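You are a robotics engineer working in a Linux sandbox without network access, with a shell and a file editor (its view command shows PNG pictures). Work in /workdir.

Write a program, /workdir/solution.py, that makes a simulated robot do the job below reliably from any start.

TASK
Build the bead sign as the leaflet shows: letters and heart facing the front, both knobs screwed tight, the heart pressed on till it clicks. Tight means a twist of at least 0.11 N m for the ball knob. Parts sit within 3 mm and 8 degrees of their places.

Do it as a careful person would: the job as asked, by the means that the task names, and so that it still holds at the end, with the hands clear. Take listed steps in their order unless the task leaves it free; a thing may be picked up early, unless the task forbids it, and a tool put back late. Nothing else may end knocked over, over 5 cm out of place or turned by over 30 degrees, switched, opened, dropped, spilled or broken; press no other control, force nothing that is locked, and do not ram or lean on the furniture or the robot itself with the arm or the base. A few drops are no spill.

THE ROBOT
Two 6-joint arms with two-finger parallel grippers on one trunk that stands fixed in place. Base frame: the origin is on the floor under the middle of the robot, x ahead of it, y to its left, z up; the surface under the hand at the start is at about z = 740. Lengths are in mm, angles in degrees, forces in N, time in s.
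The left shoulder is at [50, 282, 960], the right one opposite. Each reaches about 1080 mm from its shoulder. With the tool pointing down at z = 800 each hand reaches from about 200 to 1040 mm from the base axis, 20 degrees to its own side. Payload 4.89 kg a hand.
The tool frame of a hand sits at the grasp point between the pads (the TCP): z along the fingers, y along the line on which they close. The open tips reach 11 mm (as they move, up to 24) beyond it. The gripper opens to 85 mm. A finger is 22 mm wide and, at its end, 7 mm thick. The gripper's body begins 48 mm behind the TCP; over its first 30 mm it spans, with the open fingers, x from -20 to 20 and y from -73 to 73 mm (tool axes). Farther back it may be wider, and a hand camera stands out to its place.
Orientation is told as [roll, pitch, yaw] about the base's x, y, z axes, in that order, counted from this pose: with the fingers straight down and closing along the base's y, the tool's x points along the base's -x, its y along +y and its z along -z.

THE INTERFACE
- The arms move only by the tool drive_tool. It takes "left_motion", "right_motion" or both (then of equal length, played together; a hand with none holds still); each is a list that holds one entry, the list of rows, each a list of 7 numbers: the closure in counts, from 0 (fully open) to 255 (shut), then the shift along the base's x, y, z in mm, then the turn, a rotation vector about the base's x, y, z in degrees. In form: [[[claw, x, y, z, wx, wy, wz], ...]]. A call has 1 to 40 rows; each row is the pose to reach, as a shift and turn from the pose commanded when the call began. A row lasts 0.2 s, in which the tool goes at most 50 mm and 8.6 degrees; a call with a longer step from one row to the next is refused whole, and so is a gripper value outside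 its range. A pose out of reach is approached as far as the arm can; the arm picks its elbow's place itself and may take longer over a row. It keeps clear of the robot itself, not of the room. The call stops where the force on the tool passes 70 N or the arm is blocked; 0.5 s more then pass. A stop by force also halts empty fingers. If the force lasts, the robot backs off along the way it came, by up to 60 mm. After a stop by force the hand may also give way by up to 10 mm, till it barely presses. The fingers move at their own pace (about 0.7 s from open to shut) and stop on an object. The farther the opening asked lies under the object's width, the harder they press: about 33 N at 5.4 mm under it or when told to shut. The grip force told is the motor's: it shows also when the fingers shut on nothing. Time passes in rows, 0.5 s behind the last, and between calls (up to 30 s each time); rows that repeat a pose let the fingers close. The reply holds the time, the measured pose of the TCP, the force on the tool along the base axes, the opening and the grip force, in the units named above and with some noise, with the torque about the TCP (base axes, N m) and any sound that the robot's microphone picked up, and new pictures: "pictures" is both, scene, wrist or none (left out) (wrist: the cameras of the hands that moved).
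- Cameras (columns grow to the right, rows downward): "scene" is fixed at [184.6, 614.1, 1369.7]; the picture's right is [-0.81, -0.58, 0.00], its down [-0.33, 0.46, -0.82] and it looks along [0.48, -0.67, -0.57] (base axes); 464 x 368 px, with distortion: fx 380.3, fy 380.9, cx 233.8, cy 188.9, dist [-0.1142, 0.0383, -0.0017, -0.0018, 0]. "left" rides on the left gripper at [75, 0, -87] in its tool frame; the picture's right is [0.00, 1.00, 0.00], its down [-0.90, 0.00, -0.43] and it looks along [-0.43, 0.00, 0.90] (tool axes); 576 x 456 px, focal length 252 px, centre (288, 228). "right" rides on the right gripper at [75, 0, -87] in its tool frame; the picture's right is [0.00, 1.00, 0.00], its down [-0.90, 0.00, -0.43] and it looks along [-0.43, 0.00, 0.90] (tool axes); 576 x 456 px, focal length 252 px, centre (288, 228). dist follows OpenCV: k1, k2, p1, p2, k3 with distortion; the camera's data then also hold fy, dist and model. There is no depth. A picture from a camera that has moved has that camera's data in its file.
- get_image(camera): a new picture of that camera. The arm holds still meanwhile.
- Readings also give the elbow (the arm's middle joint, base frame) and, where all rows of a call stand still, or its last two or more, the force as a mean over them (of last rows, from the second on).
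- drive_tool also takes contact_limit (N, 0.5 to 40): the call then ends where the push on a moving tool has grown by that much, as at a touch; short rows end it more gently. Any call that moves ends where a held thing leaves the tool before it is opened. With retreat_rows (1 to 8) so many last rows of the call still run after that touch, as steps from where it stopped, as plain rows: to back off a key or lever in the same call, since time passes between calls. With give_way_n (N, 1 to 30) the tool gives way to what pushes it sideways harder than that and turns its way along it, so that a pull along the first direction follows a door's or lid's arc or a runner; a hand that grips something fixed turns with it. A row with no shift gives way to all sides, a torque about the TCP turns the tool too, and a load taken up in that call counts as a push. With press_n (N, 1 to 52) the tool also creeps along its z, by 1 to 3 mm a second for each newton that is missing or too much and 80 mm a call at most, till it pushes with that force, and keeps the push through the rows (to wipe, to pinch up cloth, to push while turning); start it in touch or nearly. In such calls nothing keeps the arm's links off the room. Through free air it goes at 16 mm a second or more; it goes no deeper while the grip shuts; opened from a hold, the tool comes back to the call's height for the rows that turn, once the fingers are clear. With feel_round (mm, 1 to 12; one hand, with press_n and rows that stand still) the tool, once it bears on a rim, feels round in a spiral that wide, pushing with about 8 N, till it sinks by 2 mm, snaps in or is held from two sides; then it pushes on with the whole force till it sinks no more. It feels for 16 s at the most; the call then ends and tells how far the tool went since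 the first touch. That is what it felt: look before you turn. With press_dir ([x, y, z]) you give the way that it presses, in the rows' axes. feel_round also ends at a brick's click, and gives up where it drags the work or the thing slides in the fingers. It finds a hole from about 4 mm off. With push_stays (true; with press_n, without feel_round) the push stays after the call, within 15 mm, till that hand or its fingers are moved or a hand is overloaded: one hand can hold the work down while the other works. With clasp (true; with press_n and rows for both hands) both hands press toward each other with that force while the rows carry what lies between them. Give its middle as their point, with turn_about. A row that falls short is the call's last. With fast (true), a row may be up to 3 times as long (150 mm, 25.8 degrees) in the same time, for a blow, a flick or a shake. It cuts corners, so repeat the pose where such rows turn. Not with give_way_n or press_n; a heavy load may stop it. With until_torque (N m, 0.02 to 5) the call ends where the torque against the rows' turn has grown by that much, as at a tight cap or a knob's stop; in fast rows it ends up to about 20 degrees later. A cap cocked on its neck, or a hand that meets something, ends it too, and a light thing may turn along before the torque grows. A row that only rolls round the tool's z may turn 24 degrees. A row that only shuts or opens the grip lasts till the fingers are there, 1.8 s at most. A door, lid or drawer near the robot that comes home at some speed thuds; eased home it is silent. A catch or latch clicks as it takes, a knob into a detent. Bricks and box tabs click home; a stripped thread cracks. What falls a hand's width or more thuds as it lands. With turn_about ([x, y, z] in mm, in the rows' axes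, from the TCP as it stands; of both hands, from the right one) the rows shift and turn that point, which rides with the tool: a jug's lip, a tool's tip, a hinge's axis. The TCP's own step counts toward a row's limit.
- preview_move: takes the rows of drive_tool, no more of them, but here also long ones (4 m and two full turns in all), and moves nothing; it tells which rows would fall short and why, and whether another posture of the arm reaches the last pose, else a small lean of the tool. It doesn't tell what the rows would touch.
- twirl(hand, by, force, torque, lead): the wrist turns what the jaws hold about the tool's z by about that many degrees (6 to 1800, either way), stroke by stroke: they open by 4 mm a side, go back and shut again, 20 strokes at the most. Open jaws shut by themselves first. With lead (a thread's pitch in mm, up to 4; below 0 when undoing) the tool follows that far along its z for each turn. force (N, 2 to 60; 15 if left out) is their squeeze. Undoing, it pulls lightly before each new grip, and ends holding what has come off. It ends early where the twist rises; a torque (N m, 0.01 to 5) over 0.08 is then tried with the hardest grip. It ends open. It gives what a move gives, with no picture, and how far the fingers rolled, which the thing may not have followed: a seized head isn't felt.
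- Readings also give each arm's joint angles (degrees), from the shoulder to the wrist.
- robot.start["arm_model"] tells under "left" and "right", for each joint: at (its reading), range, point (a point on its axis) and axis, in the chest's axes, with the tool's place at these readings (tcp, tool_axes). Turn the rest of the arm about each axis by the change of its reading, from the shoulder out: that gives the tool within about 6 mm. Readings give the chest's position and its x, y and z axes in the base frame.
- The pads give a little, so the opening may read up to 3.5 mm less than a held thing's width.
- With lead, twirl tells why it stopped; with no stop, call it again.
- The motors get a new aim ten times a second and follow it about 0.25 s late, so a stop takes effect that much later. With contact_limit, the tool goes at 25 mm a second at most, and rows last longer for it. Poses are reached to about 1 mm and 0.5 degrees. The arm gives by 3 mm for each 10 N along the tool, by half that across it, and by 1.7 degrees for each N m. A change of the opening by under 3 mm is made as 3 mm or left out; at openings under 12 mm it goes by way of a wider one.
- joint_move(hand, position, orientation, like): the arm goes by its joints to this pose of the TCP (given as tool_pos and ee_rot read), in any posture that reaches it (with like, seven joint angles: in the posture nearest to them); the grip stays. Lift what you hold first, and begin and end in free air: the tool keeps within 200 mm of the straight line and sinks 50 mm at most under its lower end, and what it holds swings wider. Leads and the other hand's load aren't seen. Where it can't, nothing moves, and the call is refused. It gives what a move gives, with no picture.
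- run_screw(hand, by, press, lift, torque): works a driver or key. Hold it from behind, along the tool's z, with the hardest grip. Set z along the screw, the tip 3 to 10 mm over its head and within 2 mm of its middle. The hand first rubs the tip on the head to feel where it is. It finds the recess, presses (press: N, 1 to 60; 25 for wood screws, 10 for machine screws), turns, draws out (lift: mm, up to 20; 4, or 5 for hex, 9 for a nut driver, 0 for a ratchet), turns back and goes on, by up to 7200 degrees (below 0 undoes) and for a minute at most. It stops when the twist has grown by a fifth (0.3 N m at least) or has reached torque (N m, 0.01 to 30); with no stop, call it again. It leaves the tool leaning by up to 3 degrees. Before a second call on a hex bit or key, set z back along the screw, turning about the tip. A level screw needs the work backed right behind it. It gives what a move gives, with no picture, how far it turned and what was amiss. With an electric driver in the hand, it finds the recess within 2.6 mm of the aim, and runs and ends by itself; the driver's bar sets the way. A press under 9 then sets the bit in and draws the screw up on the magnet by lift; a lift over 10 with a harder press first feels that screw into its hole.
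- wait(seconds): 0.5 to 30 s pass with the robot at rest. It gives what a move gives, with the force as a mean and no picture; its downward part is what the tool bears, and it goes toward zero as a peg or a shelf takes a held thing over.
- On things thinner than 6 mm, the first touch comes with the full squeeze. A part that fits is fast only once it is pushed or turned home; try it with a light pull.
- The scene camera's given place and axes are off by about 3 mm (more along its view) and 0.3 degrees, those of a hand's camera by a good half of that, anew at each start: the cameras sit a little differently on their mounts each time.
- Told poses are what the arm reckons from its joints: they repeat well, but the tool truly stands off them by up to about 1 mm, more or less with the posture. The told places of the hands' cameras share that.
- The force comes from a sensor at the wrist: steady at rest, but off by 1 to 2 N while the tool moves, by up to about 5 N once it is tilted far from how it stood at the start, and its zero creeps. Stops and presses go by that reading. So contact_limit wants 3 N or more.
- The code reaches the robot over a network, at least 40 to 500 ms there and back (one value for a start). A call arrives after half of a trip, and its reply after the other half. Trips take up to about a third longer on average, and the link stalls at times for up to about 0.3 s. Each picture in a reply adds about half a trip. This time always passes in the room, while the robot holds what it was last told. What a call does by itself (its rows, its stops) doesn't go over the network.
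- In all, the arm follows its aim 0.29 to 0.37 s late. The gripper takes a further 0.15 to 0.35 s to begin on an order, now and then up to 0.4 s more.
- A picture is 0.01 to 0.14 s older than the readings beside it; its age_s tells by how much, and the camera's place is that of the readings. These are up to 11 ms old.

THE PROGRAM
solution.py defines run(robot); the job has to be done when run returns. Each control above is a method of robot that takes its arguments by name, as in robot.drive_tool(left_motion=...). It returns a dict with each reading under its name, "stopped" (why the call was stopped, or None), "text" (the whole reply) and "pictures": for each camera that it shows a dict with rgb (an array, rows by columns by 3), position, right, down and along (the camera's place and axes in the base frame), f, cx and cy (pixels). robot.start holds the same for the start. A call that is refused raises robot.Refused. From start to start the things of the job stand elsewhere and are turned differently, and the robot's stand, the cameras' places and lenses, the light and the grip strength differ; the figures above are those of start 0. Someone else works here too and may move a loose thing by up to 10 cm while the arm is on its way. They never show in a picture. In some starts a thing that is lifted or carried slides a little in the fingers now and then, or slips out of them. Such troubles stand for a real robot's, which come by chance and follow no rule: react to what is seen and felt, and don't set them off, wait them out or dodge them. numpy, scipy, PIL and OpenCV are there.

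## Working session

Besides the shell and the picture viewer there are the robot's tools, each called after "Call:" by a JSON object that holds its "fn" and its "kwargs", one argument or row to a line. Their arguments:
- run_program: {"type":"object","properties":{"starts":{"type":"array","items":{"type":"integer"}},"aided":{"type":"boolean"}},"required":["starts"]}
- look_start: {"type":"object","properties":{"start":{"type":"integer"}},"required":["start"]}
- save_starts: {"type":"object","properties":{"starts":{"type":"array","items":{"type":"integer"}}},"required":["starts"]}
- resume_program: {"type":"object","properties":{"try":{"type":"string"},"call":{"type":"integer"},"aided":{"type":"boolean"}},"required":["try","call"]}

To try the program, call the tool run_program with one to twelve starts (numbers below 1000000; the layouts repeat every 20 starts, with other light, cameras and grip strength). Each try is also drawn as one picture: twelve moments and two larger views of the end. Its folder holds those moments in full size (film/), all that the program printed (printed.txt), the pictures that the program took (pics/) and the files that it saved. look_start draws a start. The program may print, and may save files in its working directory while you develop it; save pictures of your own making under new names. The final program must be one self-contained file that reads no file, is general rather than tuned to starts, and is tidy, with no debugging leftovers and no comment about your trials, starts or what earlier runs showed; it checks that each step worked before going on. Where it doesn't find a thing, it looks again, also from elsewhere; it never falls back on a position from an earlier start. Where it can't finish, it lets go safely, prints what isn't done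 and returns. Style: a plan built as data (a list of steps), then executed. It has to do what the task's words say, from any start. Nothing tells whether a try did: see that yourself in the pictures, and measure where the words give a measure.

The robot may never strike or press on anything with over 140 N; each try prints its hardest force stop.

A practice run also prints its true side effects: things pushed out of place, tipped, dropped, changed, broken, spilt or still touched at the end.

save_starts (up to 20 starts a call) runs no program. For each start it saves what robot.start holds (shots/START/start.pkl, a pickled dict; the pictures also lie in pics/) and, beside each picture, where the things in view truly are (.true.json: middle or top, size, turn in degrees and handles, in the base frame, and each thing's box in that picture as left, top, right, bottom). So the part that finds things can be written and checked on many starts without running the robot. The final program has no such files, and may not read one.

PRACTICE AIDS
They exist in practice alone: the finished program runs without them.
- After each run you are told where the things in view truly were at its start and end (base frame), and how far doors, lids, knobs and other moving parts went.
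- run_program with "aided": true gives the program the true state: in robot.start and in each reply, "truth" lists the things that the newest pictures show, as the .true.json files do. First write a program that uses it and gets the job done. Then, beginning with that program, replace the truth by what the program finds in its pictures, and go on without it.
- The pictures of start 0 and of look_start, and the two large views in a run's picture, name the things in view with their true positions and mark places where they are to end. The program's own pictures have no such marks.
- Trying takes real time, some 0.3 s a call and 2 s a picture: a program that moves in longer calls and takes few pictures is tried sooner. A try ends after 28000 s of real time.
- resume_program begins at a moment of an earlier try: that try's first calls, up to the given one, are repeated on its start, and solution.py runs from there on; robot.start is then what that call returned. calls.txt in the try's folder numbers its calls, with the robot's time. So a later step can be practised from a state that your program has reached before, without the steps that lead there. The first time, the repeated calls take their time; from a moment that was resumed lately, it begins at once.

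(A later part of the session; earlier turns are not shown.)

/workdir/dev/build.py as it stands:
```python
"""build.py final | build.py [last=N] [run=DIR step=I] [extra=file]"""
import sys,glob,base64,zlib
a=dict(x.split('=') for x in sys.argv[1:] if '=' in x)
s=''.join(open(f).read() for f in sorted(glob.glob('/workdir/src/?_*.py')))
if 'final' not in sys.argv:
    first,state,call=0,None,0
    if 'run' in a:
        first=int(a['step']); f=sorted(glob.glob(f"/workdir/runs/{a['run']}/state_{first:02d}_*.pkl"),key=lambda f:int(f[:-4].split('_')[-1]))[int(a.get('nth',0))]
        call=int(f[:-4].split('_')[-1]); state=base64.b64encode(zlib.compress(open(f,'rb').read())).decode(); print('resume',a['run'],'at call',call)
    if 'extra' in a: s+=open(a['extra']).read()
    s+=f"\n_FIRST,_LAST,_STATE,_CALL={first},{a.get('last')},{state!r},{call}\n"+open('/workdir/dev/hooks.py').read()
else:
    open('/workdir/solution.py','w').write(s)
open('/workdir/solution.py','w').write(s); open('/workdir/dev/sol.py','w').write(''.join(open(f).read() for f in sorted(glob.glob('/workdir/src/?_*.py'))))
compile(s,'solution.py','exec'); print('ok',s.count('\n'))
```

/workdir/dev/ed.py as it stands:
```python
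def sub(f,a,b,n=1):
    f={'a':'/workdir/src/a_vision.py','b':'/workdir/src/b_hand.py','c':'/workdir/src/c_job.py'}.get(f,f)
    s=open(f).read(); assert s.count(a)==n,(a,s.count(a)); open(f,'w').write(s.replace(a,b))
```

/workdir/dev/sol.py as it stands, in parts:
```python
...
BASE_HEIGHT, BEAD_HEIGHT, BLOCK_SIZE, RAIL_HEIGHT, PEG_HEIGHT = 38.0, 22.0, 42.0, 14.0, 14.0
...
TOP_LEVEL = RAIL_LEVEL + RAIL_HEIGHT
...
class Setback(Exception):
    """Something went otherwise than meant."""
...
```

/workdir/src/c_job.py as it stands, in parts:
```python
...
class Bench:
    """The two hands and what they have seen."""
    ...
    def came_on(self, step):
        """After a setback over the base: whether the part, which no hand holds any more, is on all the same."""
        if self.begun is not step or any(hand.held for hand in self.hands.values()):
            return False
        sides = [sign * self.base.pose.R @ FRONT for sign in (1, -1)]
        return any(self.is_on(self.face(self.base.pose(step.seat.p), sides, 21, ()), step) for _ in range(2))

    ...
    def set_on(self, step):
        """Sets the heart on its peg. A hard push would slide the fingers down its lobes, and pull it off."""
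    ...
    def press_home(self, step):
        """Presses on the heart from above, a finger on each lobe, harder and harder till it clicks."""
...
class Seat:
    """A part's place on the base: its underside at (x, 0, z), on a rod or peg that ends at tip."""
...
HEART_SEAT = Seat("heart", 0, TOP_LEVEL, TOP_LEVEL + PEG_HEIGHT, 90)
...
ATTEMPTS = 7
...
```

```bash
cd /workdir; sed -n 425,705p src/a_vision.py
```

```text
ON_TABLE = (10, 10, 0.4, 0.03, 0.03, 10)


# ---------------------------------------------------------------- finding things on the table

@dataclass(eq=False)
class Thing:
    kind: str
    pose: Pose
    score: float = 0.0
    view: View = None       # the latest picture that showed it
    read: bool = False      # whether it is known which way round it lies
    ways: list = None       # of a block or the base: the turns of its pose that are not ruled out
    doubts: np.ndarray = 0  # of a round part: the evidence against each way that it may lie

    @property
    def shape(self):
        return KINDS[self.kind][0]

    def solids(self):
        return [self.pose(solid) for solid in self.shape.solids]


UPRIGHT, HEART_LYING = np.eye(3), turn([0, 98.5, 0])
STANCES = {     # how a part may come to rest with another outline; the usual way first
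    HEART: [HEART_LYING, turn([72.2, 0, 0]), UPRIGHT, turn([180, 0, 0])],
    RAIL: [UPRIGHT, turn([90, 0, 0]), turn([137.4, 0, 0])],
}


def oddness(view, thing):
    """Counts against an unusual stance, and against a rail whose peg doesn't show."""
    if abs(thing.pose.R[2, 2] - STANCES.get(thing.shape, [thing.pose.R])[0][2, 2]) < 0.05:
        return 0.0
    return 0.04 + 0.06 * (thing.shape is RAIL and view.share(thing.pose(PEG), "table") > 0.5)


def match_blob(view, blob, window, kind, stance):
    """The pose in which a kind of part, in one stance, best covers a blob, and how well it does."""
    shape = KINDS[kind][0]
    best = Thing(kind, None)
    for yaw in np.arange(0, 360 if shape in STANCES else max(shape.period, 1), 12 if shape is HEART else 6):
        R = turn([0, 0, yaw]) @ stance
        z = shape.resting((0, 0), R).p[2]
        middle = view.centroid(blob, window, z)
        pose = shape.resting(middle, R)
        for _ in range(2):
            mask = view.paint([pose(solid) for solid in shape.solids], window)
            if not mask.any():
                return best
            overlap = (mask & blob).sum() / (mask | blob).sum()
            if overlap > best.score:
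                best = Thing(kind, pose, overlap, view)
            pose = pose.shifted((middle - view.centroid(mask, window, z)) * (1, 1, 0))
        if not 0.35 < mask.sum() / blob.sum() < 2.8:
            break
    return best


def outlines(mask):
    mask = cv2.morphologyEx(mask.astype(np.uint8), cv2.MORPH_OPEN, np.ones((3, 3)))
    found = cv2.findContours(mask, cv2.RETR_EXTERNAL, cv2.CHAIN_APPROX_NONE)[0]
    return [outline[:, 0] for outline in found if cv2.contourArea(outline) >= 40]


def halves(outline):
    """Cuts the outline of two parts that overlap in the picture at its two deepest notches."""
    hull = np.sort(cv2.convexHull(outline, returnPoints=False)[:, 0])
    notches = []
    for first, last in zip(hull, np.append(hull[1:], hull[0] + len(outline))):
        bay = outline[np.arange(first, last + 1) % len(outline)] - outline[first]
        depths = np.abs(bay @ unit(bay[-1, ::-1] * (1.0, -1.0)))
        notches.append((depths.max(), (first + depths.argmax()) % len(outline)))
    (_, a), (depth, b) = sorted(notches)[-2:]
    a, b = sorted((a, b))
    parts = [outline[a:b + 1], np.vstack([outline[b:], outline[:a + 1]])] if depth > 2.5 else []
    return [part for part in parts if cv2.contourArea(part) >= 40]


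def identify(view, hue, outline, least_score):
    """The part on the table that has this outline, if there is one."""
    if view.lookup(view.margin, outline).min() < 4.5:
        return None
    x, y, w, h = cv2.boundingRect(outline)
    pad = 8 + max(w, h) // 4
    left, top = max(x - pad, 0), max(y - pad, 0)
    area = np.s_[top:y + h + pad, left:x + w + pad]
    blob = cv2.drawContours(np.zeros(view.light[area].shape, np.uint8), [outline - (left, top)], -1, 1, -1)
    around = cv2.dilate(blob, np.ones((15, 15))) > cv2.dilate(blob, np.ones((5, 5)))
    table = around & (view.hues[area] == HUE_INDEX["table"])
    if table.sum() < 0.35 * around.sum():
        return None
    table_light = np.percentile(view.light[area][table], 75)
    lightness = np.percentile(view.light[area][blob > 0], 70) - table_light
    if lightness < -0.3:    # blur lets the brighter table eat into a dark part's hue
        rgb = view.rgb[area]
        own, other = np.median(rgb[blob > 0], axis=0), np.median(rgb[table], axis=0)
        nearer = np.linalg.norm(rgb - own, axis=2) < np.linalg.norm(rgb - other, axis=2)
        blob = blob | (cv2.dilate(blob, np.ones((3, 3))) & nearer)

    kinds = [kind for kind, (_, colour, count) in KINDS.items() if colour == hue and count]
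    if hue == "plain":
        kinds = ["O block"] + ["white bead"] * int(lightness > 0) + ["knob"] * int(lightness < -0.5)
    convex = cv2.fillConvexPoly(np.zeros_like(blob), cv2.convexHull(cv2.findNonZero(blob)), 1)
    window = (left, top, blob.shape[1], blob.shape[0])
    matches = [match_blob(view, blob if kind == "heart" else convex, window, kind, stance)
               for kind in kinds for stance in STANCES.get(KINDS[kind][0], [UPRIGHT])]
    matches = [thing for thing in matches if thing.score > 0.65]
    for thing in matches:
        thing.pose, agreeing = fit([view], thing.kind, thing.pose, ON_TABLE, (5, 3, 2, 2))
        thing.score = (thing.score + agreeing) / 2 - oddness(view, thing)
    best = max(matches, key=lambda thing: thing.score, default=None)
    if not best or best.score < least_score:
        return None
    if best.kind == "O block":  # white and grey differ surely only on the lit top
        top_face = best.pose(np.vstack([ring(8, 21), ring(16, 21)]))
        if np.median(view.lookup(view.whiteness, view.project(top_face))) < table_light + 0.16:
            best.kind = "E block"
    return best


def detect(view):
    """The parts that lie wholly visible on the table."""
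    found = []
    for hue in ("brown", "red", "pink", "beige", "plain"):
        for outline in outlines((view.hues == HUE_INDEX[hue]) & (view.margin > 3)):
            whole = identify(view, hue, outline, 0.62)
            found += [whole] if whole else filter(None, (identify(view, hue, half, 0.76) for half in halves(outline)))
    return found


# ---------------------------------------------------------------- telling which way round a part lies

STROKES = {
    "L": [[(-6, 11), (-6, -11), (8, -11)]],
    "O": [[(10.5 * math.cos(a), 11.5 * math.sin(a)) for a in np.linspace(0, 2 * np.pi, 24)]],
    "V": [[(-9, 11), (0, -11), (9, 11)]],
    "E": [[(8, 11), (-7, 11), (-7, -11), (8, -11)], [(-7, 0), (7, 0)]],
}
FRONT = np.array([0.0, -1.0, 0.0])


def tipped(*tilts):
    return [np.eye(3)] + [turn([0, 0, yaw]) @ turn([0, tilt, 0]) for tilt in tilts for yaw in range(0, 360, 10)]


WAYS = {    # turns that leave the outline (nearly) as it is
    BASE: [np.eye(3), turn([0, 0, 180])],
    BLOCK: list(Rotation.create_group("O").as_matrix()),
    BEAD: tipped(45, 56, 67, 78, 90),
    KNOB: tipped(55, 81, 97, 119, 143, 168),
}


@dataclass
class Mark:
    """A letter, a row of hearts or a hole: points on its face, and the pattern at them."""
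    name: str
    points: np.ndarray
    normal: np.ndarray
    pattern: np.ndarray
    reach: float    # how far off its absence can be trusted, seen squarely


@functools.cache
def marks(kind):
    def mark(name, points, normal, pattern, reach, keep=True):
        keep = np.broadcast_to(keep, pattern.shape)
        return Mark(name, points[keep], normal, cv2.GaussianBlur(pattern.astype(np.float32), (0, 0), 1.3)[keep], reach)

    shape = KINDS[kind][0]
    if shape is BASE:
        x, z = np.meshgrid(np.arange(-125.0, 126), np.arange(10.0, 31))
        hearts = (np.abs(x) < 110) & (np.hypot(wrap(x, 33), z - 20) < 8)
        return [mark("front", np.dstack([x, 0 * x - 45, z]), FRONT, hearts, 1300)]
    u, v = np.meshgrid(np.arange(-17.0, 18), np.arange(-17.0, 18))
    radius = np.hypot(u, v)
    found = [mark("hole", np.dstack([u, v, 0 * u]) + rim.mean(axis=0), normal, radius < 3.5, 450,
                  radius < (15 if shape is BLOCK else 7.5)) for rim, normal in shape.holes]
    if shape is BLOCK:
        letter = np.zeros(u.shape, np.uint8)
        for stroke in STROKES[kind[0]]:
            cv2.polylines(letter, [np.round(np.array(stroke) + 17).astype(np.int32)], False, 1, 4)
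        found.append(mark("front", np.dstack([u, 0 * u - 21, v]), FRONT, letter, 1300))
    return found


def likeness(view, pose, mark, screens):
    """How well a mark shows where the pose puts it, and whether it would have to show there."""
    ray = view.eye.p - pose(mark.points.mean(axis=0))
    squareness = pose.R @ mark.normal @ unit(ray)
    if squareness < 0.25:
        return 0.0, False
    points = pose(mark.points)
    seen = view.in_sight(points, screens)
    if seen.mean() < (0.5 if len(points) > 2000 else 0.95):
        return 0.0, False
    colours = view.colours(view.project(points[seen])[None])[0]
    grain = (2 + 0.04 * colours.mean()) ** 2
    colours = colours - colours.mean(axis=0)
    response = unit(mark.pattern[seen] - mark.pattern[seen].mean()) @ colours
    score = np.linalg.norm(response) / math.sqrt((colours ** 2).sum() + grain * len(colours))
    if mark.name == "hole" and response.sum() > 0:
        score = 0.0
    return float(score), np.linalg.norm(ray) < squareness * mark.reach


def face_shown(kind, R, side):
    """What a block or the base, turned by R, shows on one side."""
    if R @ FRONT @ side > 0.9:
        return "O" if kind[0] == "O" else tuple(np.round(R[:, 2] + 0.1))
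    return "hole" if abs(R[:, 2] @ side) > 0.9 else "plain"


def telling_sides(thing):
    """The level directions from which a look would rule out some of the ways that a part may lie."""
    if not thing.shape.period:
        sides = [turn([0, 0, yaw]) @ FRONT for yaw in range(0, 360, 45)]
        return [side for side in sides if side @ unit((thing.view.eye.p - thing.pose.p) * (1, 1, 0)) < 0.4]
    return [thing.pose.R @ side for side in np.vstack([np.eye(3), -np.eye(3)])
            if abs(thing.pose.R[2] @ side) < 0.5
            and len({face_shown(thing.kind, way, side) for way in thing.ways or WAYS[thing.shape]}) > 1]


def read_sides(view, thing, screens):
    """Rules out ways that a block or the base may lie, and turns its pose to the most upright of the rest."""
    ways = thing.ways or WAYS[thing.shape]
    scores = {mark.name: np.zeros(len(ways)) for mark in marks(thing.kind)}
    possible = np.ones(len(ways), bool)
    for (i, way), mark in itertools.product(enumerate(ways), marks(thing.kind)):
        score, must_show = likeness(view, thing.pose @ Pose([0, 0, 0], way), mark, screens)
        scores[mark.name][i] = max(scores[mark.name][i], score)
        possible[i] &= score > 0.22 or not must_show
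    for score in scores.values():
        if score.max() > 0.5:
            possible &= score > score.max() - (0.2 if thing.kind[0] == "O" else 0.08)
    ways = list(itertools.compress(ways, possible))
    if not ways:
        thing.ways, thing.read = None, False
        return
    best = max(ways, key=lambda way: thing.pose.R[2] @ way[:, 2] + 0.05 * np.trace(way))
    thing.pose = Pose(thing.pose.p, thing.pose.R @ best)
    thing.ways = [best.T @ way for way in ways]
    thing.read = all(way[1, 1] > 0.9 and (abs(way[2, 2]) if thing.kind[0] == "O" else way[2, 2]) > 0.9
                     for way in thing.ways)


def outline_misfits(view, thing, ways):
    """How far, in pixels, the outline of a round part is from the one that each way would give."""
    around = ring(1, 0, count=48)[:, :2]
    points, normals = contour(view, thing.solids()[0], 1.5)
    pixels = view.project(points)
    offsets, _ = find_edges(view, pixels, normals, np.ones(len(points), bool), KINDS[thing.kind][1], 4)
    outlines = [pixels + offsets[:, None] * normals]
    outlines += [view.project(Pose(thing.pose.p, R)(thing.shape.points)) for R in ways]
    extents = np.array([(outline @ around.T).max(axis=0) for outline in outlines])
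    errors, shifts = extents[1:] - extents[0], np.column_stack([around, np.ones(len(around))])
    return (errors - errors @ shifts @ np.linalg.pinv(shifts)).std(axis=1)


def read_round(view, thing, screens):
    """Weighs the ways that a bead or a knob may lie, by its outline and by its hole."""
    ways = np.array(WAYS[thing.shape])
    if view.in_sight(thing.solids()[0], screens).all():
        misfits = outline_misfits(view, thing, ways)
        holes = [max(likeness(view, Pose(thing.pose.p, R), mark, screens) for mark in marks(thing.kind)) for R in ways]
        against = [-12 * max(score - 0.4, 0) if score > 0.2 else must_show for score, must_show in holes]
        thing.doubts = thing.doubts + 10 * np.minimum(misfits, 0.6) + against
        best = ways[thing.doubts.argmin()]
        likeness_of_axes = ways[:, :, 2] @ best[:, 2]
        rivals = (np.abs(likeness_of_axes) if thing.shape is BEAD else likeness_of_axes) < 0.88
        thing.read = thing.doubts[rivals].min() > thing.doubts.min() + 1.5
        slack = (*ON_TABLE[:5], 0.03)
        thing.pose, _ = fit([view], thing.kind, thing.shape.resting(thing.pose.p, best), slack, (4, 3, 2))
```

```bash
cd /workdir; for d in runs/019_* runs/020_* runs/025_* runs/033_*; do [ -f $d/log.txt ] && grep -B2 "slipped out" $d/log.txt | grep -E "^   #" | sed -E "s/drive //; s/Tz[-0-9.]+ //; s/F\[[^]]*\]//; s/stopped in (row [0-9]+).*/STOP \1/" | cut -c1-110 | sed "s|^|${d:5:12}|"; done
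```

```text
019_start3   #168 t422 l n5  p[716.9   9.6 980. ] r[   0.     0.  -171.4]  w0.0 
020_start1   #317 t903 r n3  p[ 850.  -358.7  823. ] r[  0.    0.1 -28.9]  w29.7 
020_start1   #318 t906 r n14  p[ 780.  -263.6  940.4] r[  0.2   0.  -52.3]  w0.0 heard: thud | STOP row 9
025_start21   #205 t392 r n3  p[505.5 103.5 842.1] r[-0.1  0.  66.5]  w42.2 
025_start21   #207 t393 r n21  p[514.5  94.7 958.9] r[-0.1  0.1 59. ]  w15.0 heard: thud | STOP row 6
025_start28   #173 t388 r n3  p[538.5 139.8 786.3] r[ 0.4 -0.2 97.6]  w42.1 
025_start28   #174 t390 r n3  p[538.4 140.  841.7] r[ 0.4 -0.2 97.6]  w30.7 STOP row 3
025_start28   #218 t501 l n3  p[648.4 239.3 786.7] r[ 0.   0.1 46.7]  w42.1 
025_start28   #219 t503 l n3  p[648.3 239.5 841.9] r[ 0.   0.1 46.7]  w30.7 STOP row 3
025_start28   #467 t1333 l n3  p[599.6 322.9 763.1] r[0.1 0.1 2.9]  w51.5 
025_start28   #468 t1334 l n3  p[599.6 322.8 817.8] r[0.1 0.1 2.9]  w40.3 STOP row 3
025_start31   #396 t997 r n3  p[ 848.4 -320.7  823.1] r[ 0.   0.  45.2]  w29.5 
025_start31   #398 t1000 r n15  p[ 824.8 -291.1  940.1] r[ 0.1  0.  47.6]  w0.0 heard: thud | STOP row 6
025_start33   #176 t365 l n3  p[643.8 135.7 841.1] r[  0.1   0.  107.2]  w42.2 
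025_start33   #178 t367 l n21  p[641.6 106.6 958.5] r[ 0.  -0.1 86.2]  w11.6 heard: thud | STOP row 8
033_start20   #377 t788 r n3  p[ 771.  -190.7  823.3] r[ 0.   0.1 59.9]  w29.7 
033_start20   #379 t791 r n13  p[691.1 -26.9 939.7] r[-0.1  0.1 81.2]  w0.0 STOP row 10
```

```bash
cd /workdir; awk '/== step 17 /,/== step 18 /' runs/033_start20/log.txt | grep -E "==|choose|line_up|TAP|!!|look|contact_limit': [37]" | sed -E "s/ \{'contact_limit': ([0-9]+)\}/ L\1/; s/stopped in (row [0-9]+).*/STOP \1/; s/drive //; s/Tz[-0-9.]+ //" | cut -c1-150
```

```text
== step 17 screw_on (Seat(kind='knob', x=-99.0, z=139.0, tip=147.0, yaw=0.0),) call 369 t773
  choose knob [ 771.3 -192.2  753. ] r[ 0.  -0.   2.5] cost 0.8 right pick [ 771.3 -192.2  768.4] r[ 0.   0.  62.5] direct True
  look knob knob+ /3
  choose knob [ 771.1 -190.7  752.9] r[0. 0. 0.] cost 0.5 right pick [ 771.1 -190.7  768.4] r[ 0.  0. 60.] direct True
   #375 t785 r n15 L7 p[ 771.3 -190.8  767.8] r[ 0.   0.1 59.9] F[-0.4 -0.2  0.2] w47.2 
!! SETBACK the knob slipped out of the fingers
  look heart knob /3
  look heart knob knob /3
== step 17 screw_on (Seat(kind='knob', x=-99.0, z=139.0, tip=147.0, yaw=0.0),) call 385 t802
  choose knob [731.   97.2 753. ] r[ 0. -0. -2.] cost 1.9 left pick [731.   97.2 768.4] r[   0.    0. -122.] direct True
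  look heart knob(t97) /3
  look heart knob knob+(t97) /3
  choose knob [730.9  93.7 754.6] r[-180.   83.   90.] cost 11.4 left pick [730.9  93.7 770. ] r[   0.    0. -135.] direct False
  look heart knob+(t97) /3
  choose knob [730.   94.  754.6] r[-180.   83.   90.] cost 10.9 left pick [730.  94. 770.] r[   0.    0. -135.] direct False
   #401 t846 l n15 L7 p[729.7  93.5 769.8] r[   0.1   -0.1 -134.8] F[-0.7  0.6  0. ] w45.9 
   #408 t862 l n20 L3 p[507.2   6.1 769.4] r[  0.    0.  -44.9] F[-0.3  0.8  0.1] w30.7 STOP row 14
  choose knob [507.   6. 753.] r[  0.   0. 135.] cost 0.4 left pick [507.    6.  768.4] r[  0.   0. -45.] direct True
  look knob(t97) /3
  look heart knob+(t97) /3
  choose knob [506.8   8.1 754.6] r[180.  83. 170.] cost 13.8 left pick [506.8   8.1 770.1] r[  0.   0. -10.] direct False
  look knob+(t97) /3
  choose knob [507.    7.9 754.6] r[180.  83. 170.] cost 13.0 left pick [507.    7.9 770. ] r[  0.   0. -10.] direct False
   #424 t900 l n16 L7 p[507.1   7.8 770. ] r[ -0.1  -0.1 -10.1] F[-0.8  0.8 -0.5] w46.5 
   #430 t912 l n20 L3 p[503.7   7.9 770.8] r[  0.1  -6.9 -90. ] F[-0.2  0.6  0.7] w29.0 STOP row 14
  choose knob [504.   6. 755.] r[90. 90.  0.] cost 9.7 left pick [504.   -0.1 770. ] r[  0.  40. -90.] direct False
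  look knob(t97) /3
  look knob+(t97) /3
  choose knob [503.7   4.4 754.6] r[180.  83.  90.] cost 12.2 right pick [503.7  -4.2 768.3] r[ -0. -50.  90.] direct False
  look knob+(t97) /3
  choose knob [503.6   7.  754.7] r[180.  83.  90.] cost 11.4 right pick [503.6  -1.6 768.5] r[ -0. -50.  90.] direct False
   #449 t957 r n15 L7 p[503.4  -1.4 768.4] r[ -0.2 -49.8  90.2] F[-1.9 -0.5  1.4] w46.5 
   #455 t970 r n20 L3 p[500.9  15.3 764.2] r[-0.2 46.9 89.8] F[ 2.1  0.8 -1.1] w29.0 STOP row 12
  choose knob [501.   0. 753.] r[  0.   0. -90.] cost 0.7 right pick [501.    0.  768.4] r[ 0.  0. 30.] direct True
  look knob(t55) /3
  look knob(t81) /3
  choose knob [500.4  -1.4 754.9] r[ -0.  81. -40.] cost 8.7 right pick [503.   -3.5 770.7] r[  0.  30. -40.] direct False
  look knob+ /3
  choose knob [499.3  -0.4 752.9] r[-0.  0. -0.] cost 0.7 right pick [499.3  -0.4 768.4] r[  0.   0. -15.] direct True
  look knob+ /3
  choose knob [499.6  -0.2 753. ] r[-0. -0.  0.] cost 0.4 right pick [499.6  -0.2 768.4] r[  0.   0. -15.] direct True
   #475 t1014 r n15 L7 p[499.7  -0.3 768.4] r[ -0.2  -0.2 -14.9] F[-0.3 -0.7  0.7] w45.9 
  line_up [659.1  38.8 891.9] r[  0.    0.  -90.2] held [-0.   0.1 15.5] r[-180.    -0.1   -0. ]
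   TAP knob [653.1  39.1] sunk -0.6
   TAP knob [665.5  38.9] sunk -0.6
   TAP knob [659.5  39.1] sunk 2.8
  look heart /2
== step 18 screw_on (Seat(kind='knob', x=99.0, z=139.0, tip=147.0, yaw=0.0),) call 498 t1204
```

View /workdir/runs/033_start20/film.png

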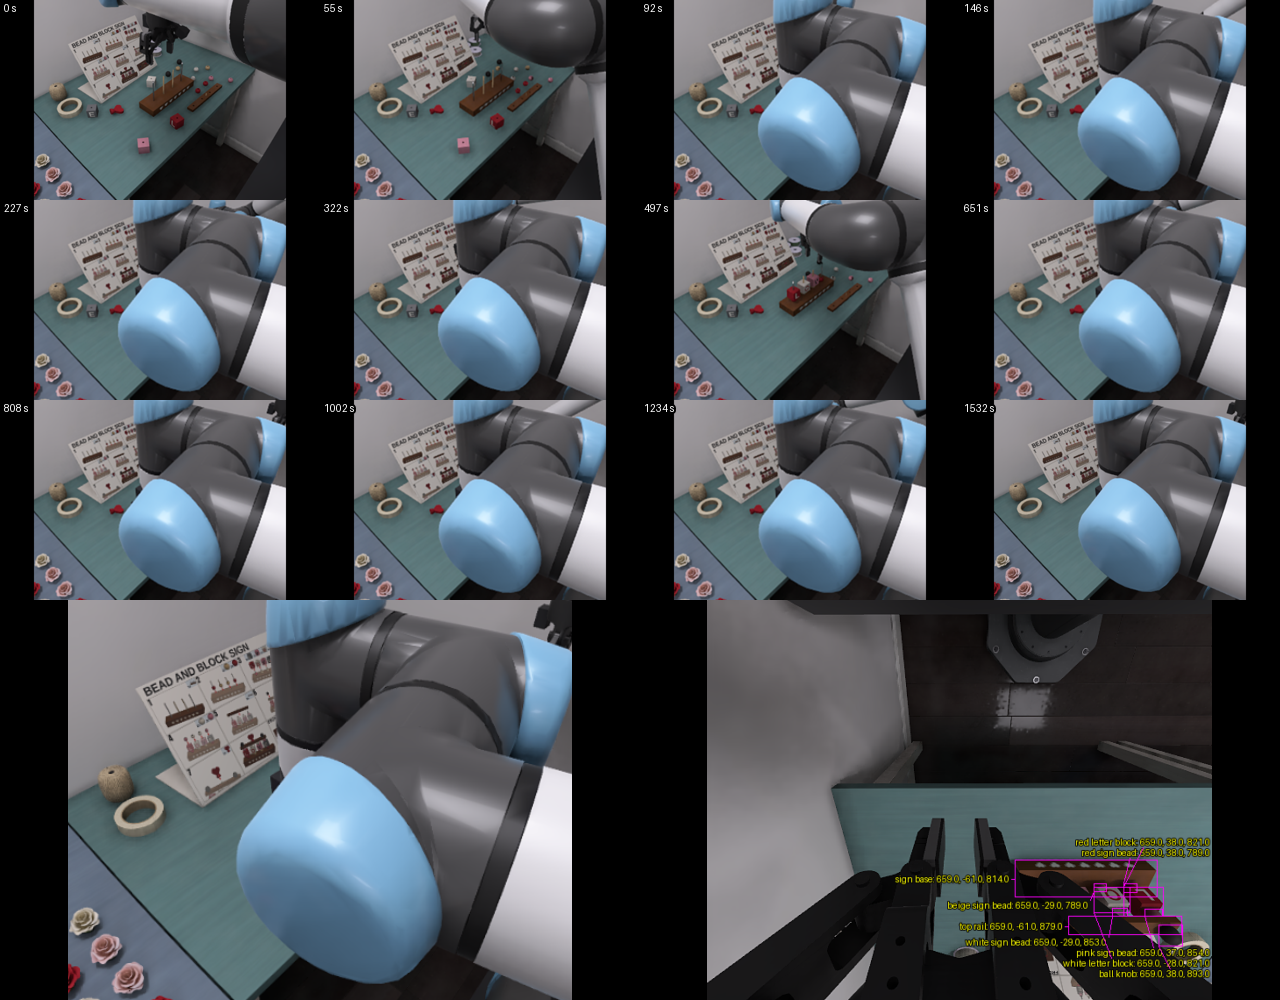

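```bash
cd /workdir; for s in 20 51 38; do tail -7 runs/033_start$s/log.txt | cut -c1-140; done; ls runs/033_start20/film runs/033_start20/pics | head -30
```

```text
   #579 t1520 drive r n3  p[ 659.   -59.  1009.3] r[-0.1  0.1  0.2] F[ 0.  -0.4  0.7] Tz-0.010 w17.2 
   #580 t1522 drive r n3  p[658.5 -59.7 967.1] r[-0.2  0.1  0.2] F[ 0.2 -0.1  0.1] Tz-0.020 w17.2 
   #581 t1524 drive r n8 {'contact_limit': 3} p[658.3 -59.5 960.1] r[-0.2  0.1  0.2] F[ 0.7 -0.4  1.1] Tz-0.020 w17.2 stopped in row 8 (righ
   #582 t1526 drive r n5 {'press_n': 15} p[658.4 -59.8 958.6] r[-0.3 -0.1  0.2] F[-2.4 -1.  14.5] Tz-0.010 w17.2 heard: snap
   #583 t1527 drive r n3  p[ 658.4  -59.7 1001.9] r[-0.1  0.1  0.2] F[-0.1 -0.7 -0.5] Tz-0.060 w17.2 
== step 21 clear_hands () call 583 t1527
   #584 t1532 drive r n16  p[ 340.  -340.1 1059.3] r[ 0.1 -0.1 -0.1] F[-0.3  0.   0.1] Tz-0.040 w17.2 
   #440 t1316 drive l n2 {'pictures': 'wrist'} p[619.4  44.3 946. ] r[ -0.3 -68.4 -22.8] F[-1.7  1.8  0.5] Tz-0.160 w63.7 
   view 76
  look  /0
   fit[is_on] heart v76 ag 0.96 d[-0.1, -0.0, 0.23] w[0.05, -0.0, 0.66] -> [688.4  15.7 921.2] r[  0.    0.  -22.2]
== step 20 press_home (Seat(kind='heart', x=0, z=139.0, tip=153.0, yaw=90),) call 440 t1316
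== step 21 clear_hands () call 440 t1316
   #441 t1321 drive l n17  p[ 339.7  339.7 1060.9] r[ 0.  -0.1  0.2] F[-0.9  0.3  0.2] Tz-0.010 w63.7 
   #456 t1208 drive r n3  p[ 647.7 -104.3 1009.1] r[0.  0.2 6.8] F[-0.3 -0.8 -0.4] Tz0.030 w17.2 
   #457 t1210 drive r n3  p[ 647.2 -105.3  966.9] r[0.  0.2 6.8] F[-0.8 -0.6  0.2] Tz0.020 w17.2 
   #458 t1212 drive r n8 {'contact_limit': 3} p[ 647.6 -105.5  960.4] r[-0.1  0.1  6.9] F[-0.4 -1.4  1.1] Tz0.020 w17.2 stopped in row 7 (ri
   #459 t1214 drive r n5 {'press_n': 15} p[ 647.9 -105.7  958.8] r[-0.3  0.   6.8] F[-3.  -1.7 14.8] Tz0.000 w17.6 heard: snap
   #460 t1215 drive r n3  p[ 647.3 -105.1 1001.9] r[0.  0.2 6.8] F[-0.1 -0.5 -0.4] Tz0.010 w17.2 
== step 21 clear_hands () call 460 t1215
   #461 t1218 drive r n15  p[ 339.8 -340.3 1059.7] r[-0.1  0.   0.1] F[-0.3 -0.5  0. ] Tz0.020 w17.2 
runs/033_start20/film:
00_0s.png
01_55s.png
02_92s.png
03_146s.png
04_227s.png
05_322s.png
06_497s.png
07_651s.png
08_808s.png
09_1002s.png
10_1234s.png
11_1532s.png

runs/033_start20/pics:
000_left.json
000_left.png
000_right.json
000_right.png
000_scene.json
000_scene.png
004_right.json
004_right.png
007_right.json
007_right.png
009_right.json
009_right.png
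012_right.json
012_right.png
016_left.json
```

```bash
cd /workdir; cat > /tmp/e.py <<'E'
import sys; sys.path.insert(0,'dev')
from ed import sub
sub('c','''and pull it off."""
        if self.came_on(step):
            return
''','''and pull it off."""
''')
sub('c','''till it clicks."""
        if self.heart_home:
            return
''','''till it clicks."""
''')
sub('c','''    def clear_hands(self):
''','''    def press_on(self, step):
        if not self.came_on(step):
            self.set_on(step)
        if not self.heart_home:
            self.press_home(step)
        if not self.came_on(step):
            raise Setback("the heart did not stay on")

    def clear_hands(self):
''')
sub('c','''HEART_SEAT = Seat("heart", 0, TOP_LEVEL, TOP_LEVEL + PEG_HEIGHT, 90)

''','')
sub('c','''    (Bench.set_on, HEART_SEAT),
    (Bench.press_home, HEART_SEAT),
''','''    (Bench.press_on, Seat("heart", 0, TOP_LEVEL, TOP_LEVEL + PEG_HEIGHT, 90)),
''')
sub('c','''        """After a setback over the base: whether the part, which no hand holds any more, is on all the same."""
''','''        """Looks from the front or the back whether a part that was let go or lost over the base is on."""
''')
sub('c','''        self.robot = robot
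        self.hands =''','''        self.troubles = (Setback, robot.Refused, ValueError, cv2.error)     # the last two: a senseless picture
        self.hands =''')
sub('c','contextlib.suppress(Setback, self.robot.Refused)','contextlib.suppress(*self.troubles)')
sub('c','except (Setback, bench.robot.Refused) as trouble','except bench.troubles as trouble')
sub('c',''']


ATTEMPTS''',''']
ATTEMPTS''')
E
python3 /tmp/e.py; grep -n "self.robot\|bench.robot" src/c_job.py; python3 dev/build.py run=033_start36 step=19;  awk 'length>120 {print FILENAME": "FNR}' src/*.py
```

```text
resume 033_start36 at call 538
ok 1830
```

Call:
{"fn": "resume_program", "kwargs": {
  "try": "033_start36",
  "call": 538
}}

```text
start 36: the program ran to its end; ended at 1328 s after 142 calls; force stops 0; side effects: none; picture: runs/038_start36/film.png
truly, at the start (base frame, mm): sign base middle [656.0, 25.0, 814.0], turned 95.0 degrees; red sign bead middle [469.0, -151.0, 751.0], turned -83.0 degrees; beige sign bead middle [743.0, -388.0, 751.0], turned -112.0 degrees; beige sign bead middle [716.0, -238.0, 751.0], turned 92.0 degrees; red sign bead middle [523.0, -214.0, 751.0], turned 60.0 degrees; pink sign bead middle [580.0, -350.0, 751.0], turned -114.0 degrees; white sign bead middle [596.0, -220.0, 751.0], turned -119.0 degrees; white sign bead middle [682.0, -289.0, 751.0], turned -104.0 degrees; pink sign bead middle [661.0, -355.0, 751.0], turned 52.0 degrees; red letter block middle [789.0, -6.0, 761.0], turned -73.0 degrees; white letter block middle [780.0, 330.0, 761.0], turned -89.0 degrees; pink letter block middle [644.0, 381.0, 761.0], turned -23.0 degrees; grey letter block middle [723.0, 247.0, 761.0], turned -104.0 degrees; top rail middle [516.0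, 3.0, 754.0], turned -113.0 degrees; ball knob middle [674.0, -171.0, 754.0], turned 42.0 degrees; ball knob middle [841.0, -316.0, 754.0], turned -91.0 degrees
truly, at the end (base frame, mm): sign base middle [655.0, 34.0, 814.0], turned 95.0 degrees; beige sign bead middle [652.0, 66.0, 789.0], turned -9.0 degrees; beige sign bead middle [658.0, 1.0, 789.0], turned -168.0 degrees; red sign bead middle [646.0, 133.0, 789.0], turned 88.0 degrees; pink sign bead middle [580.0, -350.0, 751.0], turned -114.0 degrees; white sign bead middle [596.0, -220.0, 751.0], turned -119.0 degrees; white sign bead middle [682.0, -289.0, 751.0], turned -104.0 degrees; red letter block middle [663.0, -65.0, 821.0], turned 95.0 degrees; white letter block middle [660.0, -29.0, 859.0], turned 95.0 degrees; pink letter block middle [649.0, 389.0, 761.0], turned -26.0 degrees; grey letter block middle [710.0, 251.0, 761.0], turned -104.0 degrees; top rail middle [516.0, 3.0, 754.0], turned -113.0 degrees; ball knob middle [674.0, -171.0, 754.0], turned 42.0 degrees; ball knob middle [841.0, -316.0, 754.0], turned -91.0 degrees; heart topper middle [503.0, 256.0, 750.0], turned 90.0 degrees; pink silk rose middle [591.0, 535.0, 760.0], turned -27.0 degrees
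slid heart [1.5 4.3]
Setback: the rail is not where it was
Setback: the rail is not where it was
Setback: the rail is not where it was
Setback: the rail is not where it was
Setback: the rail is not where it was
Setback: the rail is not where it was
slid heart [2.4 6.3]
Setback: the rail is not where it was
Not done: press on heart; clear hands
calls 680 clock 1328.0 cpu 49 taps None
```

```bash
cd /workdir; grep -E "fit|==|line_up|TAP|!!|snap|pictures" runs/038_start36/log.txt | cut -c1-170; ls runs/038_start36/pics | tail -4
```

```text
== step 19 press_on (Seat(kind='heart', x=0, z=139.0, tip=153.0, yaw=90),) call 538 t0
   #544 t1024 drive l n2 {'pictures': 'wrist'} p[666.1 279.  818.2] r[  0.   29.9 -15.1] F[-1.5 -0.8  0.5] Tz-0.110 w68.5 
   #552 t1042 drive l n2 {'pictures': 'wrist'} p[637.4  22.8 955.7] r[  0.2 -68.3   4.1] F[-0.5  0.3  0.6] Tz0.020 w51.5 
   fit[sight_load] heart v2 ag 0.69 d[-1.57, 0.24, -0.1] w[-1.27, -0.1, 2.88] -> [656.3  24.5 955.2] r[  -3.3   -0.1 -175.5]
   fit[sight_crown] crown v2 ag 0.22 d[2.07, 0.65, 0.13] w[-0.2, 0.09, -0.47] -> [657.8  24.6 872.1] r[ 0.1  0.2 93.8]
!! SETBACK the rail is not where it was
   #556 t1049 drive l n2 {'pictures': 'wrist'} p[ 655.    23.8 1060. ] r[-0.1  9.9 -0.1] F[-1.2 -0.7  0.6] Tz-0.030 w51.5 
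   fit[agreement] base v3 ag 0.43 d[-0.84, -0.42, -0.08] w[0.0, -0.0, 0.74] -> [654.9  23.6 739.9] r[-0. -0. 95.]
   fit[agreement] base v3 ag 0.99 d[-1.92, 10.1, -0.23] w[-0.0, -0.0, 0.78] -> [653.8  34.1 739.8] r[-0.  0. 95.]
   fit[agreement] base v3 ag 0.82 d[-1.69, 9.92, -0.2] w[0.0, 0.01, 6.75] -> [654.1  33.9 739.8] r[ 0. -0. 95.]
   fit[agreement] base v3 ag 1.00 d[-1.65, 10.16, -0.35] w[0.0, 0.0, -5.26] -> [654.1  34.1 739.7] r[ 0. -0. 95.]
== step 19 press_on (Seat(kind='heart', x=0, z=139.0, tip=153.0, yaw=90),) call 556 t1049
   #559 t1059 drive l n2 {'pictures': 'wrist'} p[635.   32.6 954.2] r[-11.7 -68.   15.5] F[-0.3  0.1  0.6] Tz0.040 w51.5 
   fit[sight_load] heart v4 ag 0.92 d[-0.05, -0.01, 0.02] w[0.04, -0.13, 0.06] -> [653.9  34.  953.7] r[  -0.1    0.2 -175.2]
   fit[sight_crown] crown v4 ag 0.23 d[-0.67, -0.35, 1.42] w[0.1, -0.05, 0.28] -> [653.4  33.8 873.1] r[-0.1 -0.1 95.2]
!! SETBACK the rail is not where it was
   #569 t1077 drive l n2 {'pictures': 'wrist'} p[549.5 254.3 818.3] r[ 0.6 30.4  4.4] F[-1.5  0.1  0.3] Tz-0.040 w85.2 
   #572 t1083 drive l n2 {'pictures': 'wrist'} p[ 653.8   34.5 1060.1] r[ 0.  10.2 -0.1] F[-1.4  0.2  0.4] Tz-0.020 w85.2 
   fit[agreement] base v6 ag 0.90 d[0.06, 0.32, -0.3] w[0.0, 0.0, -0.0] -> [654.2  34.5 739.4] r[ 0. -0. 95.]
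== step 19 press_on (Seat(kind='heart', x=0, z=139.0, tip=153.0, yaw=90),) call 572 t1083
   #575 t1091 drive l n2 {'pictures': 'wrist'} p[ 633.4   32.1 1041.1] r[  0.  -24.9   5.2] F[-1.   0.2  0.2] Tz0.030 w85.2 
   fit[is_on] heart v7 ag 0.10 d[0.67, -0.68, 1.49] w[-0.01, -0.1, 0.19] -> [654.8  33.5 922.1] r[   0.     0.1 -174.8]
   #578 t1096 drive l n2 {'pictures': 'wrist'} p[ 633.5   32.1 1041.1] r[  0.  -24.9   5.2] F[-1.1  0.1 -0.1] Tz0.030 w85.2 
   fit[is_on] heart v8 ag 0.10 d[0.7, -1.21, 1.72] w[-0.01, -0.09, -0.17] -> [654.8  32.9 922.4] r[   0.     0.1 -175.2]
   #582 t1105 drive l n2 {'pictures': 'wrist'} p[549.6 252.7 817.6] r[ 0.  29.9 -0.1] F[-0.9  0.1  0.7] Tz-0.050 w68.0 
   #590 t1122 drive l n2 {'pictures': 'wrist'} p[636.4  32.8 955.4] r[ -0.1 -68.4   4.8] F[-0.3  0.4  0.3] Tz0.000 w51.5 
   fit[sight_load] heart v10 ag 0.98 d[0.54, -0.1, 0.08] w[-0.0, -0.29, 0.13] -> [654.1  34.2 953.2] r[  -0.1    0.2 -175.3]
   fit[sight_crown] crown v10 ag 0.23 d[1.99, 0.2, 0.02] w[0.35, 0.09, 0.65] -> [656.1  34.3 871.7] r[ 0.1 -0.4 95.6]
!! SETBACK the rail is not where it was
   #594 t1128 drive l n2 {'pictures': 'wrist'} p[ 653.5   34.2 1060.3] r[ 0.1  9.8 -0.1] F[-1.3 -0.4  0.4] Tz-0.010 w51.5 
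   fit[agreement] base v11 ag 1.00 d[-0.16, 0.21, -0.2] w[0.0, -0.0, 0.03] -> [653.9  34.3 739.5] r[ 0. -0. 95.]
== step 19 press_on (Seat(kind='heart', x=0, z=139.0, tip=153.0, yaw=90),) call 594 t1128
   #597 t1138 drive l n2 {'pictures': 'wrist'} p[636.3  32.6 955.8] r[ -0.2 -68.1   5. ] F[-0.4  0.   0.4] Tz0.050 w51.5 
   fit[sight_load] heart v12 ag 0.93 d[-0.08, -0.01, 0.09] w[0.04, -0.23, 0.06] -> [654.1  34.  953.5] r[  -0.2    0.1 -175.2]
   fit[sight_crown] crown v12 ag 0.28 d[-0.56, -0.78, 0.37] w[0.35, 0.0, -0.43] -> [653.5  33.4 872. ] r[-0.  -0.3 94.5]
!! SETBACK the rail is not where it was
   #607 t1157 drive l n2 {'pictures': 'wrist'} p[563.7 270.3 817.7] r[ 0.1 30.5 -0.1] F[-1.4 -0.6  1.1] Tz-0.100 w85.2 
   #610 t1163 drive l n2 {'pictures': 'wrist'} p[ 654.1   34.2 1060.1] r[ 0.   9.9 -0.1] F[-0.7  0.   0.5] Tz-0.010 w85.2 
   fit[agreement] base v14 ag 0.90 d[0.34, 0.43, -0.23] w[0.0, 0.0, -0.0] -> [654.4  34.6 739.4] r[ 0. -0. 95.]
== step 19 press_on (Seat(kind='heart', x=0, z=139.0, tip=153.0, yaw=90),) call 610 t1163
   #614 t1175 drive l n2 {'pictures': 'wrist'} p[ 675.1   36.  1040.4] r[   0.   -25.1 -145.1] F[-2.2  0.2  1.6] Tz0.070 w85.2 
   fit[is_on] heart v15 ag 0.19 d[-0.4, -0.37, 1.9] w[-0.01, 0.07, -1.94] -> [653.7  33.8 922.5] r[   0.    -0.1 -177. ]
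   #617 t1180 drive l n2 {'pictures': 'wrist'} p[ 675.1   36.  1040.3] r[   0.   -25.1 -145.1] F[-2.2  0.4  1.6] Tz0.080 w85.2 
   fit[is_on] heart v16 ag 0.16 d[-1.02, 2.48, 0.83] w[0.02, 0.01, 0.44] -> [653.1  36.6 921.5] r[  -0.    -0.  -174.6]
   #622 t1193 drive l n2 {'pictures': 'wrist'} p[561.7 270.7 817.9] r[ 0.2 30.1  0. ] F[-0.8  0.   1.3] Tz-0.030 w68.5 
   #630 t1210 drive l n2 {'pictures': 'wrist'} p[635.7  32.8 955.3] r[ -0.4 -68.6   5.4] F[-0.1  0.6  0.4] Tz-0.030 w51.5 
   fit[sight_load] heart v18 ag 0.98 d[0.08, -0.09, -0.0] w[-0.1, -0.24, 0.38] -> [654.   34.3 953.4] r[  -0.3    0.3 -175. ]
   fit[sight_crown] crown v18 ag 0.21 d[0.57, -1.89, 0.58] w[0.31, 0.13, 0.83] -> [654.7  32.2 872.2] r[ 0.1 -0.3 95.8]
!! SETBACK the rail is not where it was
   #634 t1218 drive l n2 {'pictures': 'wrist'} p[ 653.6   34.5 1060.1] r[-0.3  9.9  0.1] F[-1.2  0.4  0.9] Tz0.010 w51.5 
   fit[agreement] base v19 ag 0.96 d[-0.13, 0.56, -0.17] w[0.0, -0.0, 0.03] -> [654.   34.7 739.5] r[ 0. -0. 95.]
== step 19 press_on (Seat(kind='heart', x=0, z=139.0, tip=153.0, yaw=90),) call 634 t1218
   #637 t1227 drive l n2 {'pictures': 'wrist'} p[635.7  32.1 955.6] r[ -0.9 -68.3   5.8] F[-0.6  0.7 -0.1] Tz-0.020 w51.5 
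   fit[sight_load] heart v20 ag 0.98 d[-0.04, -0.02, 0.03] w[0.01, -0.19, 0.11] -> [654.   33.6 953.6] r[  -0.2    0.1 -175.1]
   fit[sight_crown] crown v20 ag 0.26 d[1.5, -0.17, 0.08] w[0.22, -0.03, 0.29] -> [655.6  34.  871.7] r[-0.1 -0.2 95.3]
!! SETBACK the rail is not where it was
   #647 t1246 drive l n2 {'pictures': 'wrist'} p[551.4 261.  817.9] r[ 0.2 30.5  0.6] F[-0.7  0.   0.9] Tz-0.040 w85.2 
   #650 t1251 drive l n2 {'pictures': 'wrist'} p[ 654.1   34.3 1059.8] r[ 0.  10.   0.2] F[-1.3  0.6  0.5] Tz0.000 w85.2 
   fit[agreement] base v22 ag 0.90 d[0.18, 0.22, -0.26] w[0.0, 0.0, 0.01] -> [654.3  34.4 739.4] r[ 0. -0. 95.]
== step 19 press_on (Seat(kind='heart', x=0, z=139.0, tip=153.0, yaw=90),) call 650 t1251
   #656 t1270 drive r n2 {'pictures': 'wrist'} p[ 674.7   36.1 1040.8] r[  0.1 -24.9 154.9] F[0.9 0.1 1.5] Tz0.000 w85.2 
   fit[is_on] heart v23 ag 0.28 d[0.12, 1.57, -4.74] w[-0.04, -0.02, 0.51] -> [654.2  35.7 915.9] r[   0.     0.  -174.5]
   #660 t1281 drive r n2 {'pictures': 'wrist'} p[ 633.2   32.6 1041. ] r[ -0.1 -25.    4.8] F[-0.7  0.3 -0.1] Tz0.010 w85.2 
   fit[is_on] heart v24 ag 0.09 d[0.07, -0.05, 1.42] w[0.0, -0.01, -1.01] -> [654.2  34.1 922.1] r[  -0.    0. -176.]
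   #665 t1294 drive l n2 {'pictures': 'wrist'} p[553.1 260.2 818.1] r[ 0.1 30.1 -0.5] F[-0.9 -0.2  1.2] Tz-0.040 w68.5 
   #673 t1311 drive l n2 {'pictures': 'wrist'} p[635.2  32.5 955.2] r[ -0.1 -68.6   5. ] F[-1.   0.5  0.2] Tz-0.020 w51.5 
   fit[sight_load] heart v26 ag 0.36 d[-2.47, 0.41, -0.26] w[-1.28, -0.27, 2.59] -> [654.5  34.6 955.6] r[  -2.9    0.3 -174.8]
   fit[sight_crown] crown v26 ag 0.24 d[2.79, -0.56, -0.49] w[0.22, 0.09, 0.56] -> [656.9  33.6 871.2] r[ 0.1 -0.2 95.5]
!! SETBACK the rail is not where it was
731_left.json
731_left.png
739_left.json
739_left.png
```

```bash
cd /workdir; python3 dev/build.py run=033_start32 step=19
```

```text
resume 033_start32 at call 372
ok 1830
```

Call:
{"fn": "resume_program", "kwargs": {
  "try": "033_start32",
  "call": 372
}}

```text
start 32: the program ran to its end; ended at 1093 s after 32 calls; force stops 0; side effects: none; picture: runs/039_start32/film.png
truly, at the start (base frame, mm): sign base middle [689.0, -47.0, 814.0], turned -101.0 degrees; red sign bead middle [571.0, -232.0, 751.0], turned -116.0 degrees; beige sign bead middle [638.0, -419.0, 751.0], turned -100.0 degrees; beige sign bead middle [821.0, -132.0, 751.0], turned -89.0 degrees; red sign bead middle [651.0, -292.0, 751.0], turned -92.0 degrees; pink sign bead middle [591.0, -392.0, 751.0], turned -81.0 degrees; white sign bead middle [703.0, -256.0, 751.0], turned -67.0 degrees; white sign bead middle [816.0, -304.0, 751.0], turned -70.0 degrees; pink sign bead middle [645.0, -358.0, 751.0], turned -33.0 degrees; red letter block middle [738.0, 252.0, 761.0], turned 19.0 degrees; white letter block middle [767.0, 340.0, 761.0], turned 177.0 degrees; pink letter block middle [543.0, 331.0, 761.0], turned 160.0 degrees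; grey letter block middle [502.0, 148.0, 761.0], turned 21.0 degrees; top rail middle [569.0, -57.0, 754.0], turned 97.0 degrees; ball knob middle [865.0, -241.0, 754.0], turned -90.0 degrees; ball knob middle [738.0, -381.0, 754.0], turned -120.0 degrees
truly, at the end (base frame, mm): sign base middle [689.0, -47.0, 814.0], turned -101.0 degrees; red sign bead middle [707.0, 51.0, 789.0], turned -47.0 degrees; beige sign bead middle [682.0, -80.0, 789.0], turned 1.0 degrees; beige sign bead middle [695.0, -15.0, 789.0], turned -50.0 degrees; red sign bead middle [670.0, -144.0, 789.0], turned -68.0 degrees; pink sign bead middle [670.0, -145.0, 854.0], turned 13.0 degrees; white sign bead middle [694.0, -15.0, 854.0], turned -33.0 degrees; white sign bead middle [682.0, -80.0, 854.0], turned -51.0 degrees; pink sign bead middle [707.0, 49.0, 854.0], turned 46.0 degrees; red letter block middle [707.0, 50.0, 821.0], turned -100.0 degrees; white letter block middle [694.0, -15.0, 821.0], turned -101.0 degrees; pink letter block middle [683.0, -80.0, 821.0], turned -101.0 degrees; grey letter block middle [670.0, -145.0, 821.0], turned -101.0 degrees; top rail middle [688.0, -48.0, 879.0], turned 79.0 degrees; ball knob middle [707.0, 50.0, 893.0], turned -89.0 degrees; ball knob middle [670.0, -144.0, 893.0], turned -18.0 degrees
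The sign is built.
calls 404 clock 1092.7 cpu 4 taps 1
```

```bash
cd /workdir; grep -E "fit|==|line_up|TAP|!!|snap|pictures" runs/039_start32/log.txt | cut -c1-170 | head -30; ls runs/039_start32/pics | tail -4
```

```text
== step 19 press_on (Seat(kind='heart', x=0, z=139.0, tip=153.0, yaw=90),) call 372 t0
   #377 t1036 drive l n2 {'pictures': 'wrist'} p[653.2 229.2 817.8] r[ 0.2 29.9 19.1] F[0.  1.3 0.5] Tz0.100 w68.8 
   #385 t1053 drive l n2 {'pictures': 'wrist'} p[671.1 -42.7 955.8] r[  0.2 -68.6 -10.9] F[-3.8  2.8 -2.2] Tz-0.250 w51.5 
   fit[sight_load] heart v2 ag 0.98 d[0.29, 0.08, 0.04] w[0.05, -0.23, -0.09] -> [689.  -46.  953.7] r[ -0.   -0.2 -10.7]
   fit[sight_crown] crown v2 ag 0.77 d[-1.45, -1.16, -0.25] w[-0.32, -0.57, 0.22] -> [687.4 -47.5 871.8] r[   0.6   -0.2 -100.6]
  line_up [686.8 -47.1 920.7] r[  0.    0.  -10.8] held [-4.7  0.1 17.7] r[ 179.9  -68.3 -180. ]
   TAP heart [686.7 -47.4] sunk 11.2 swerve [0.1 0.1]
   #391 t1064 drive l n2 {'pictures': 'wrist'} p[613.9 -33.2 946.6] r[  1.  -68.3 -11.6] F[-3.5  2.6 -1.7] Tz-0.240 w64.3 
   fit[is_on] heart v3 ag 0.88 d[-1.13, -1.62, 1.47] w[-0.09, 0.03, -0.27] -> [687.7 -47.9 922.5] r[ -0.1   0.  -11.1]
   #397 t1075 drive l n5 {'press_n': 15} p[688.8 -46.4 958.4] r[ -0.2  -0.2 -10.9] F[-2.1  1.2 14.8] Tz0.000 w16.3 heard: snap
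   #403 t1088 drive r n2 {'pictures': 'wrist'} p[ 668.   -42.  1040.5] r[ -0.2 -25.1 -10.5] F[-1.6 -1.9 -0.4] Tz0.110 w85.1 
   fit[is_on] heart v4 ag 1.00 d[-0.67, -1.16, -0.12] w[-0.08, -0.09, -0.22] -> [688.2 -47.5 920.9] r[ -0.1  -0.1 -11. ]
== step 20 clear_hands () call 403 t1088
447_left.json
447_left.png
459_right.json
459_right.png
```

View /workdir/runs/039_start32/pics/459_right.png

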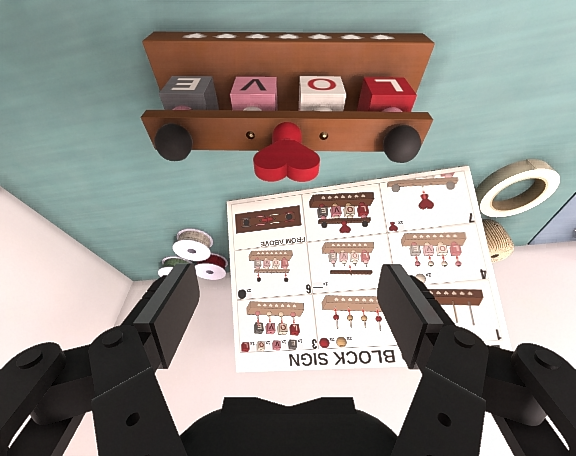

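```bash
cd /workdir; python3 dev/build.py final; cp -r src dev/bak/src_040; cp solution.py dev/bak/final_040.py; grep -nE "pickle|open\(|truth|_S\[|DEV" solution.py
```

```text
ok 1720
```

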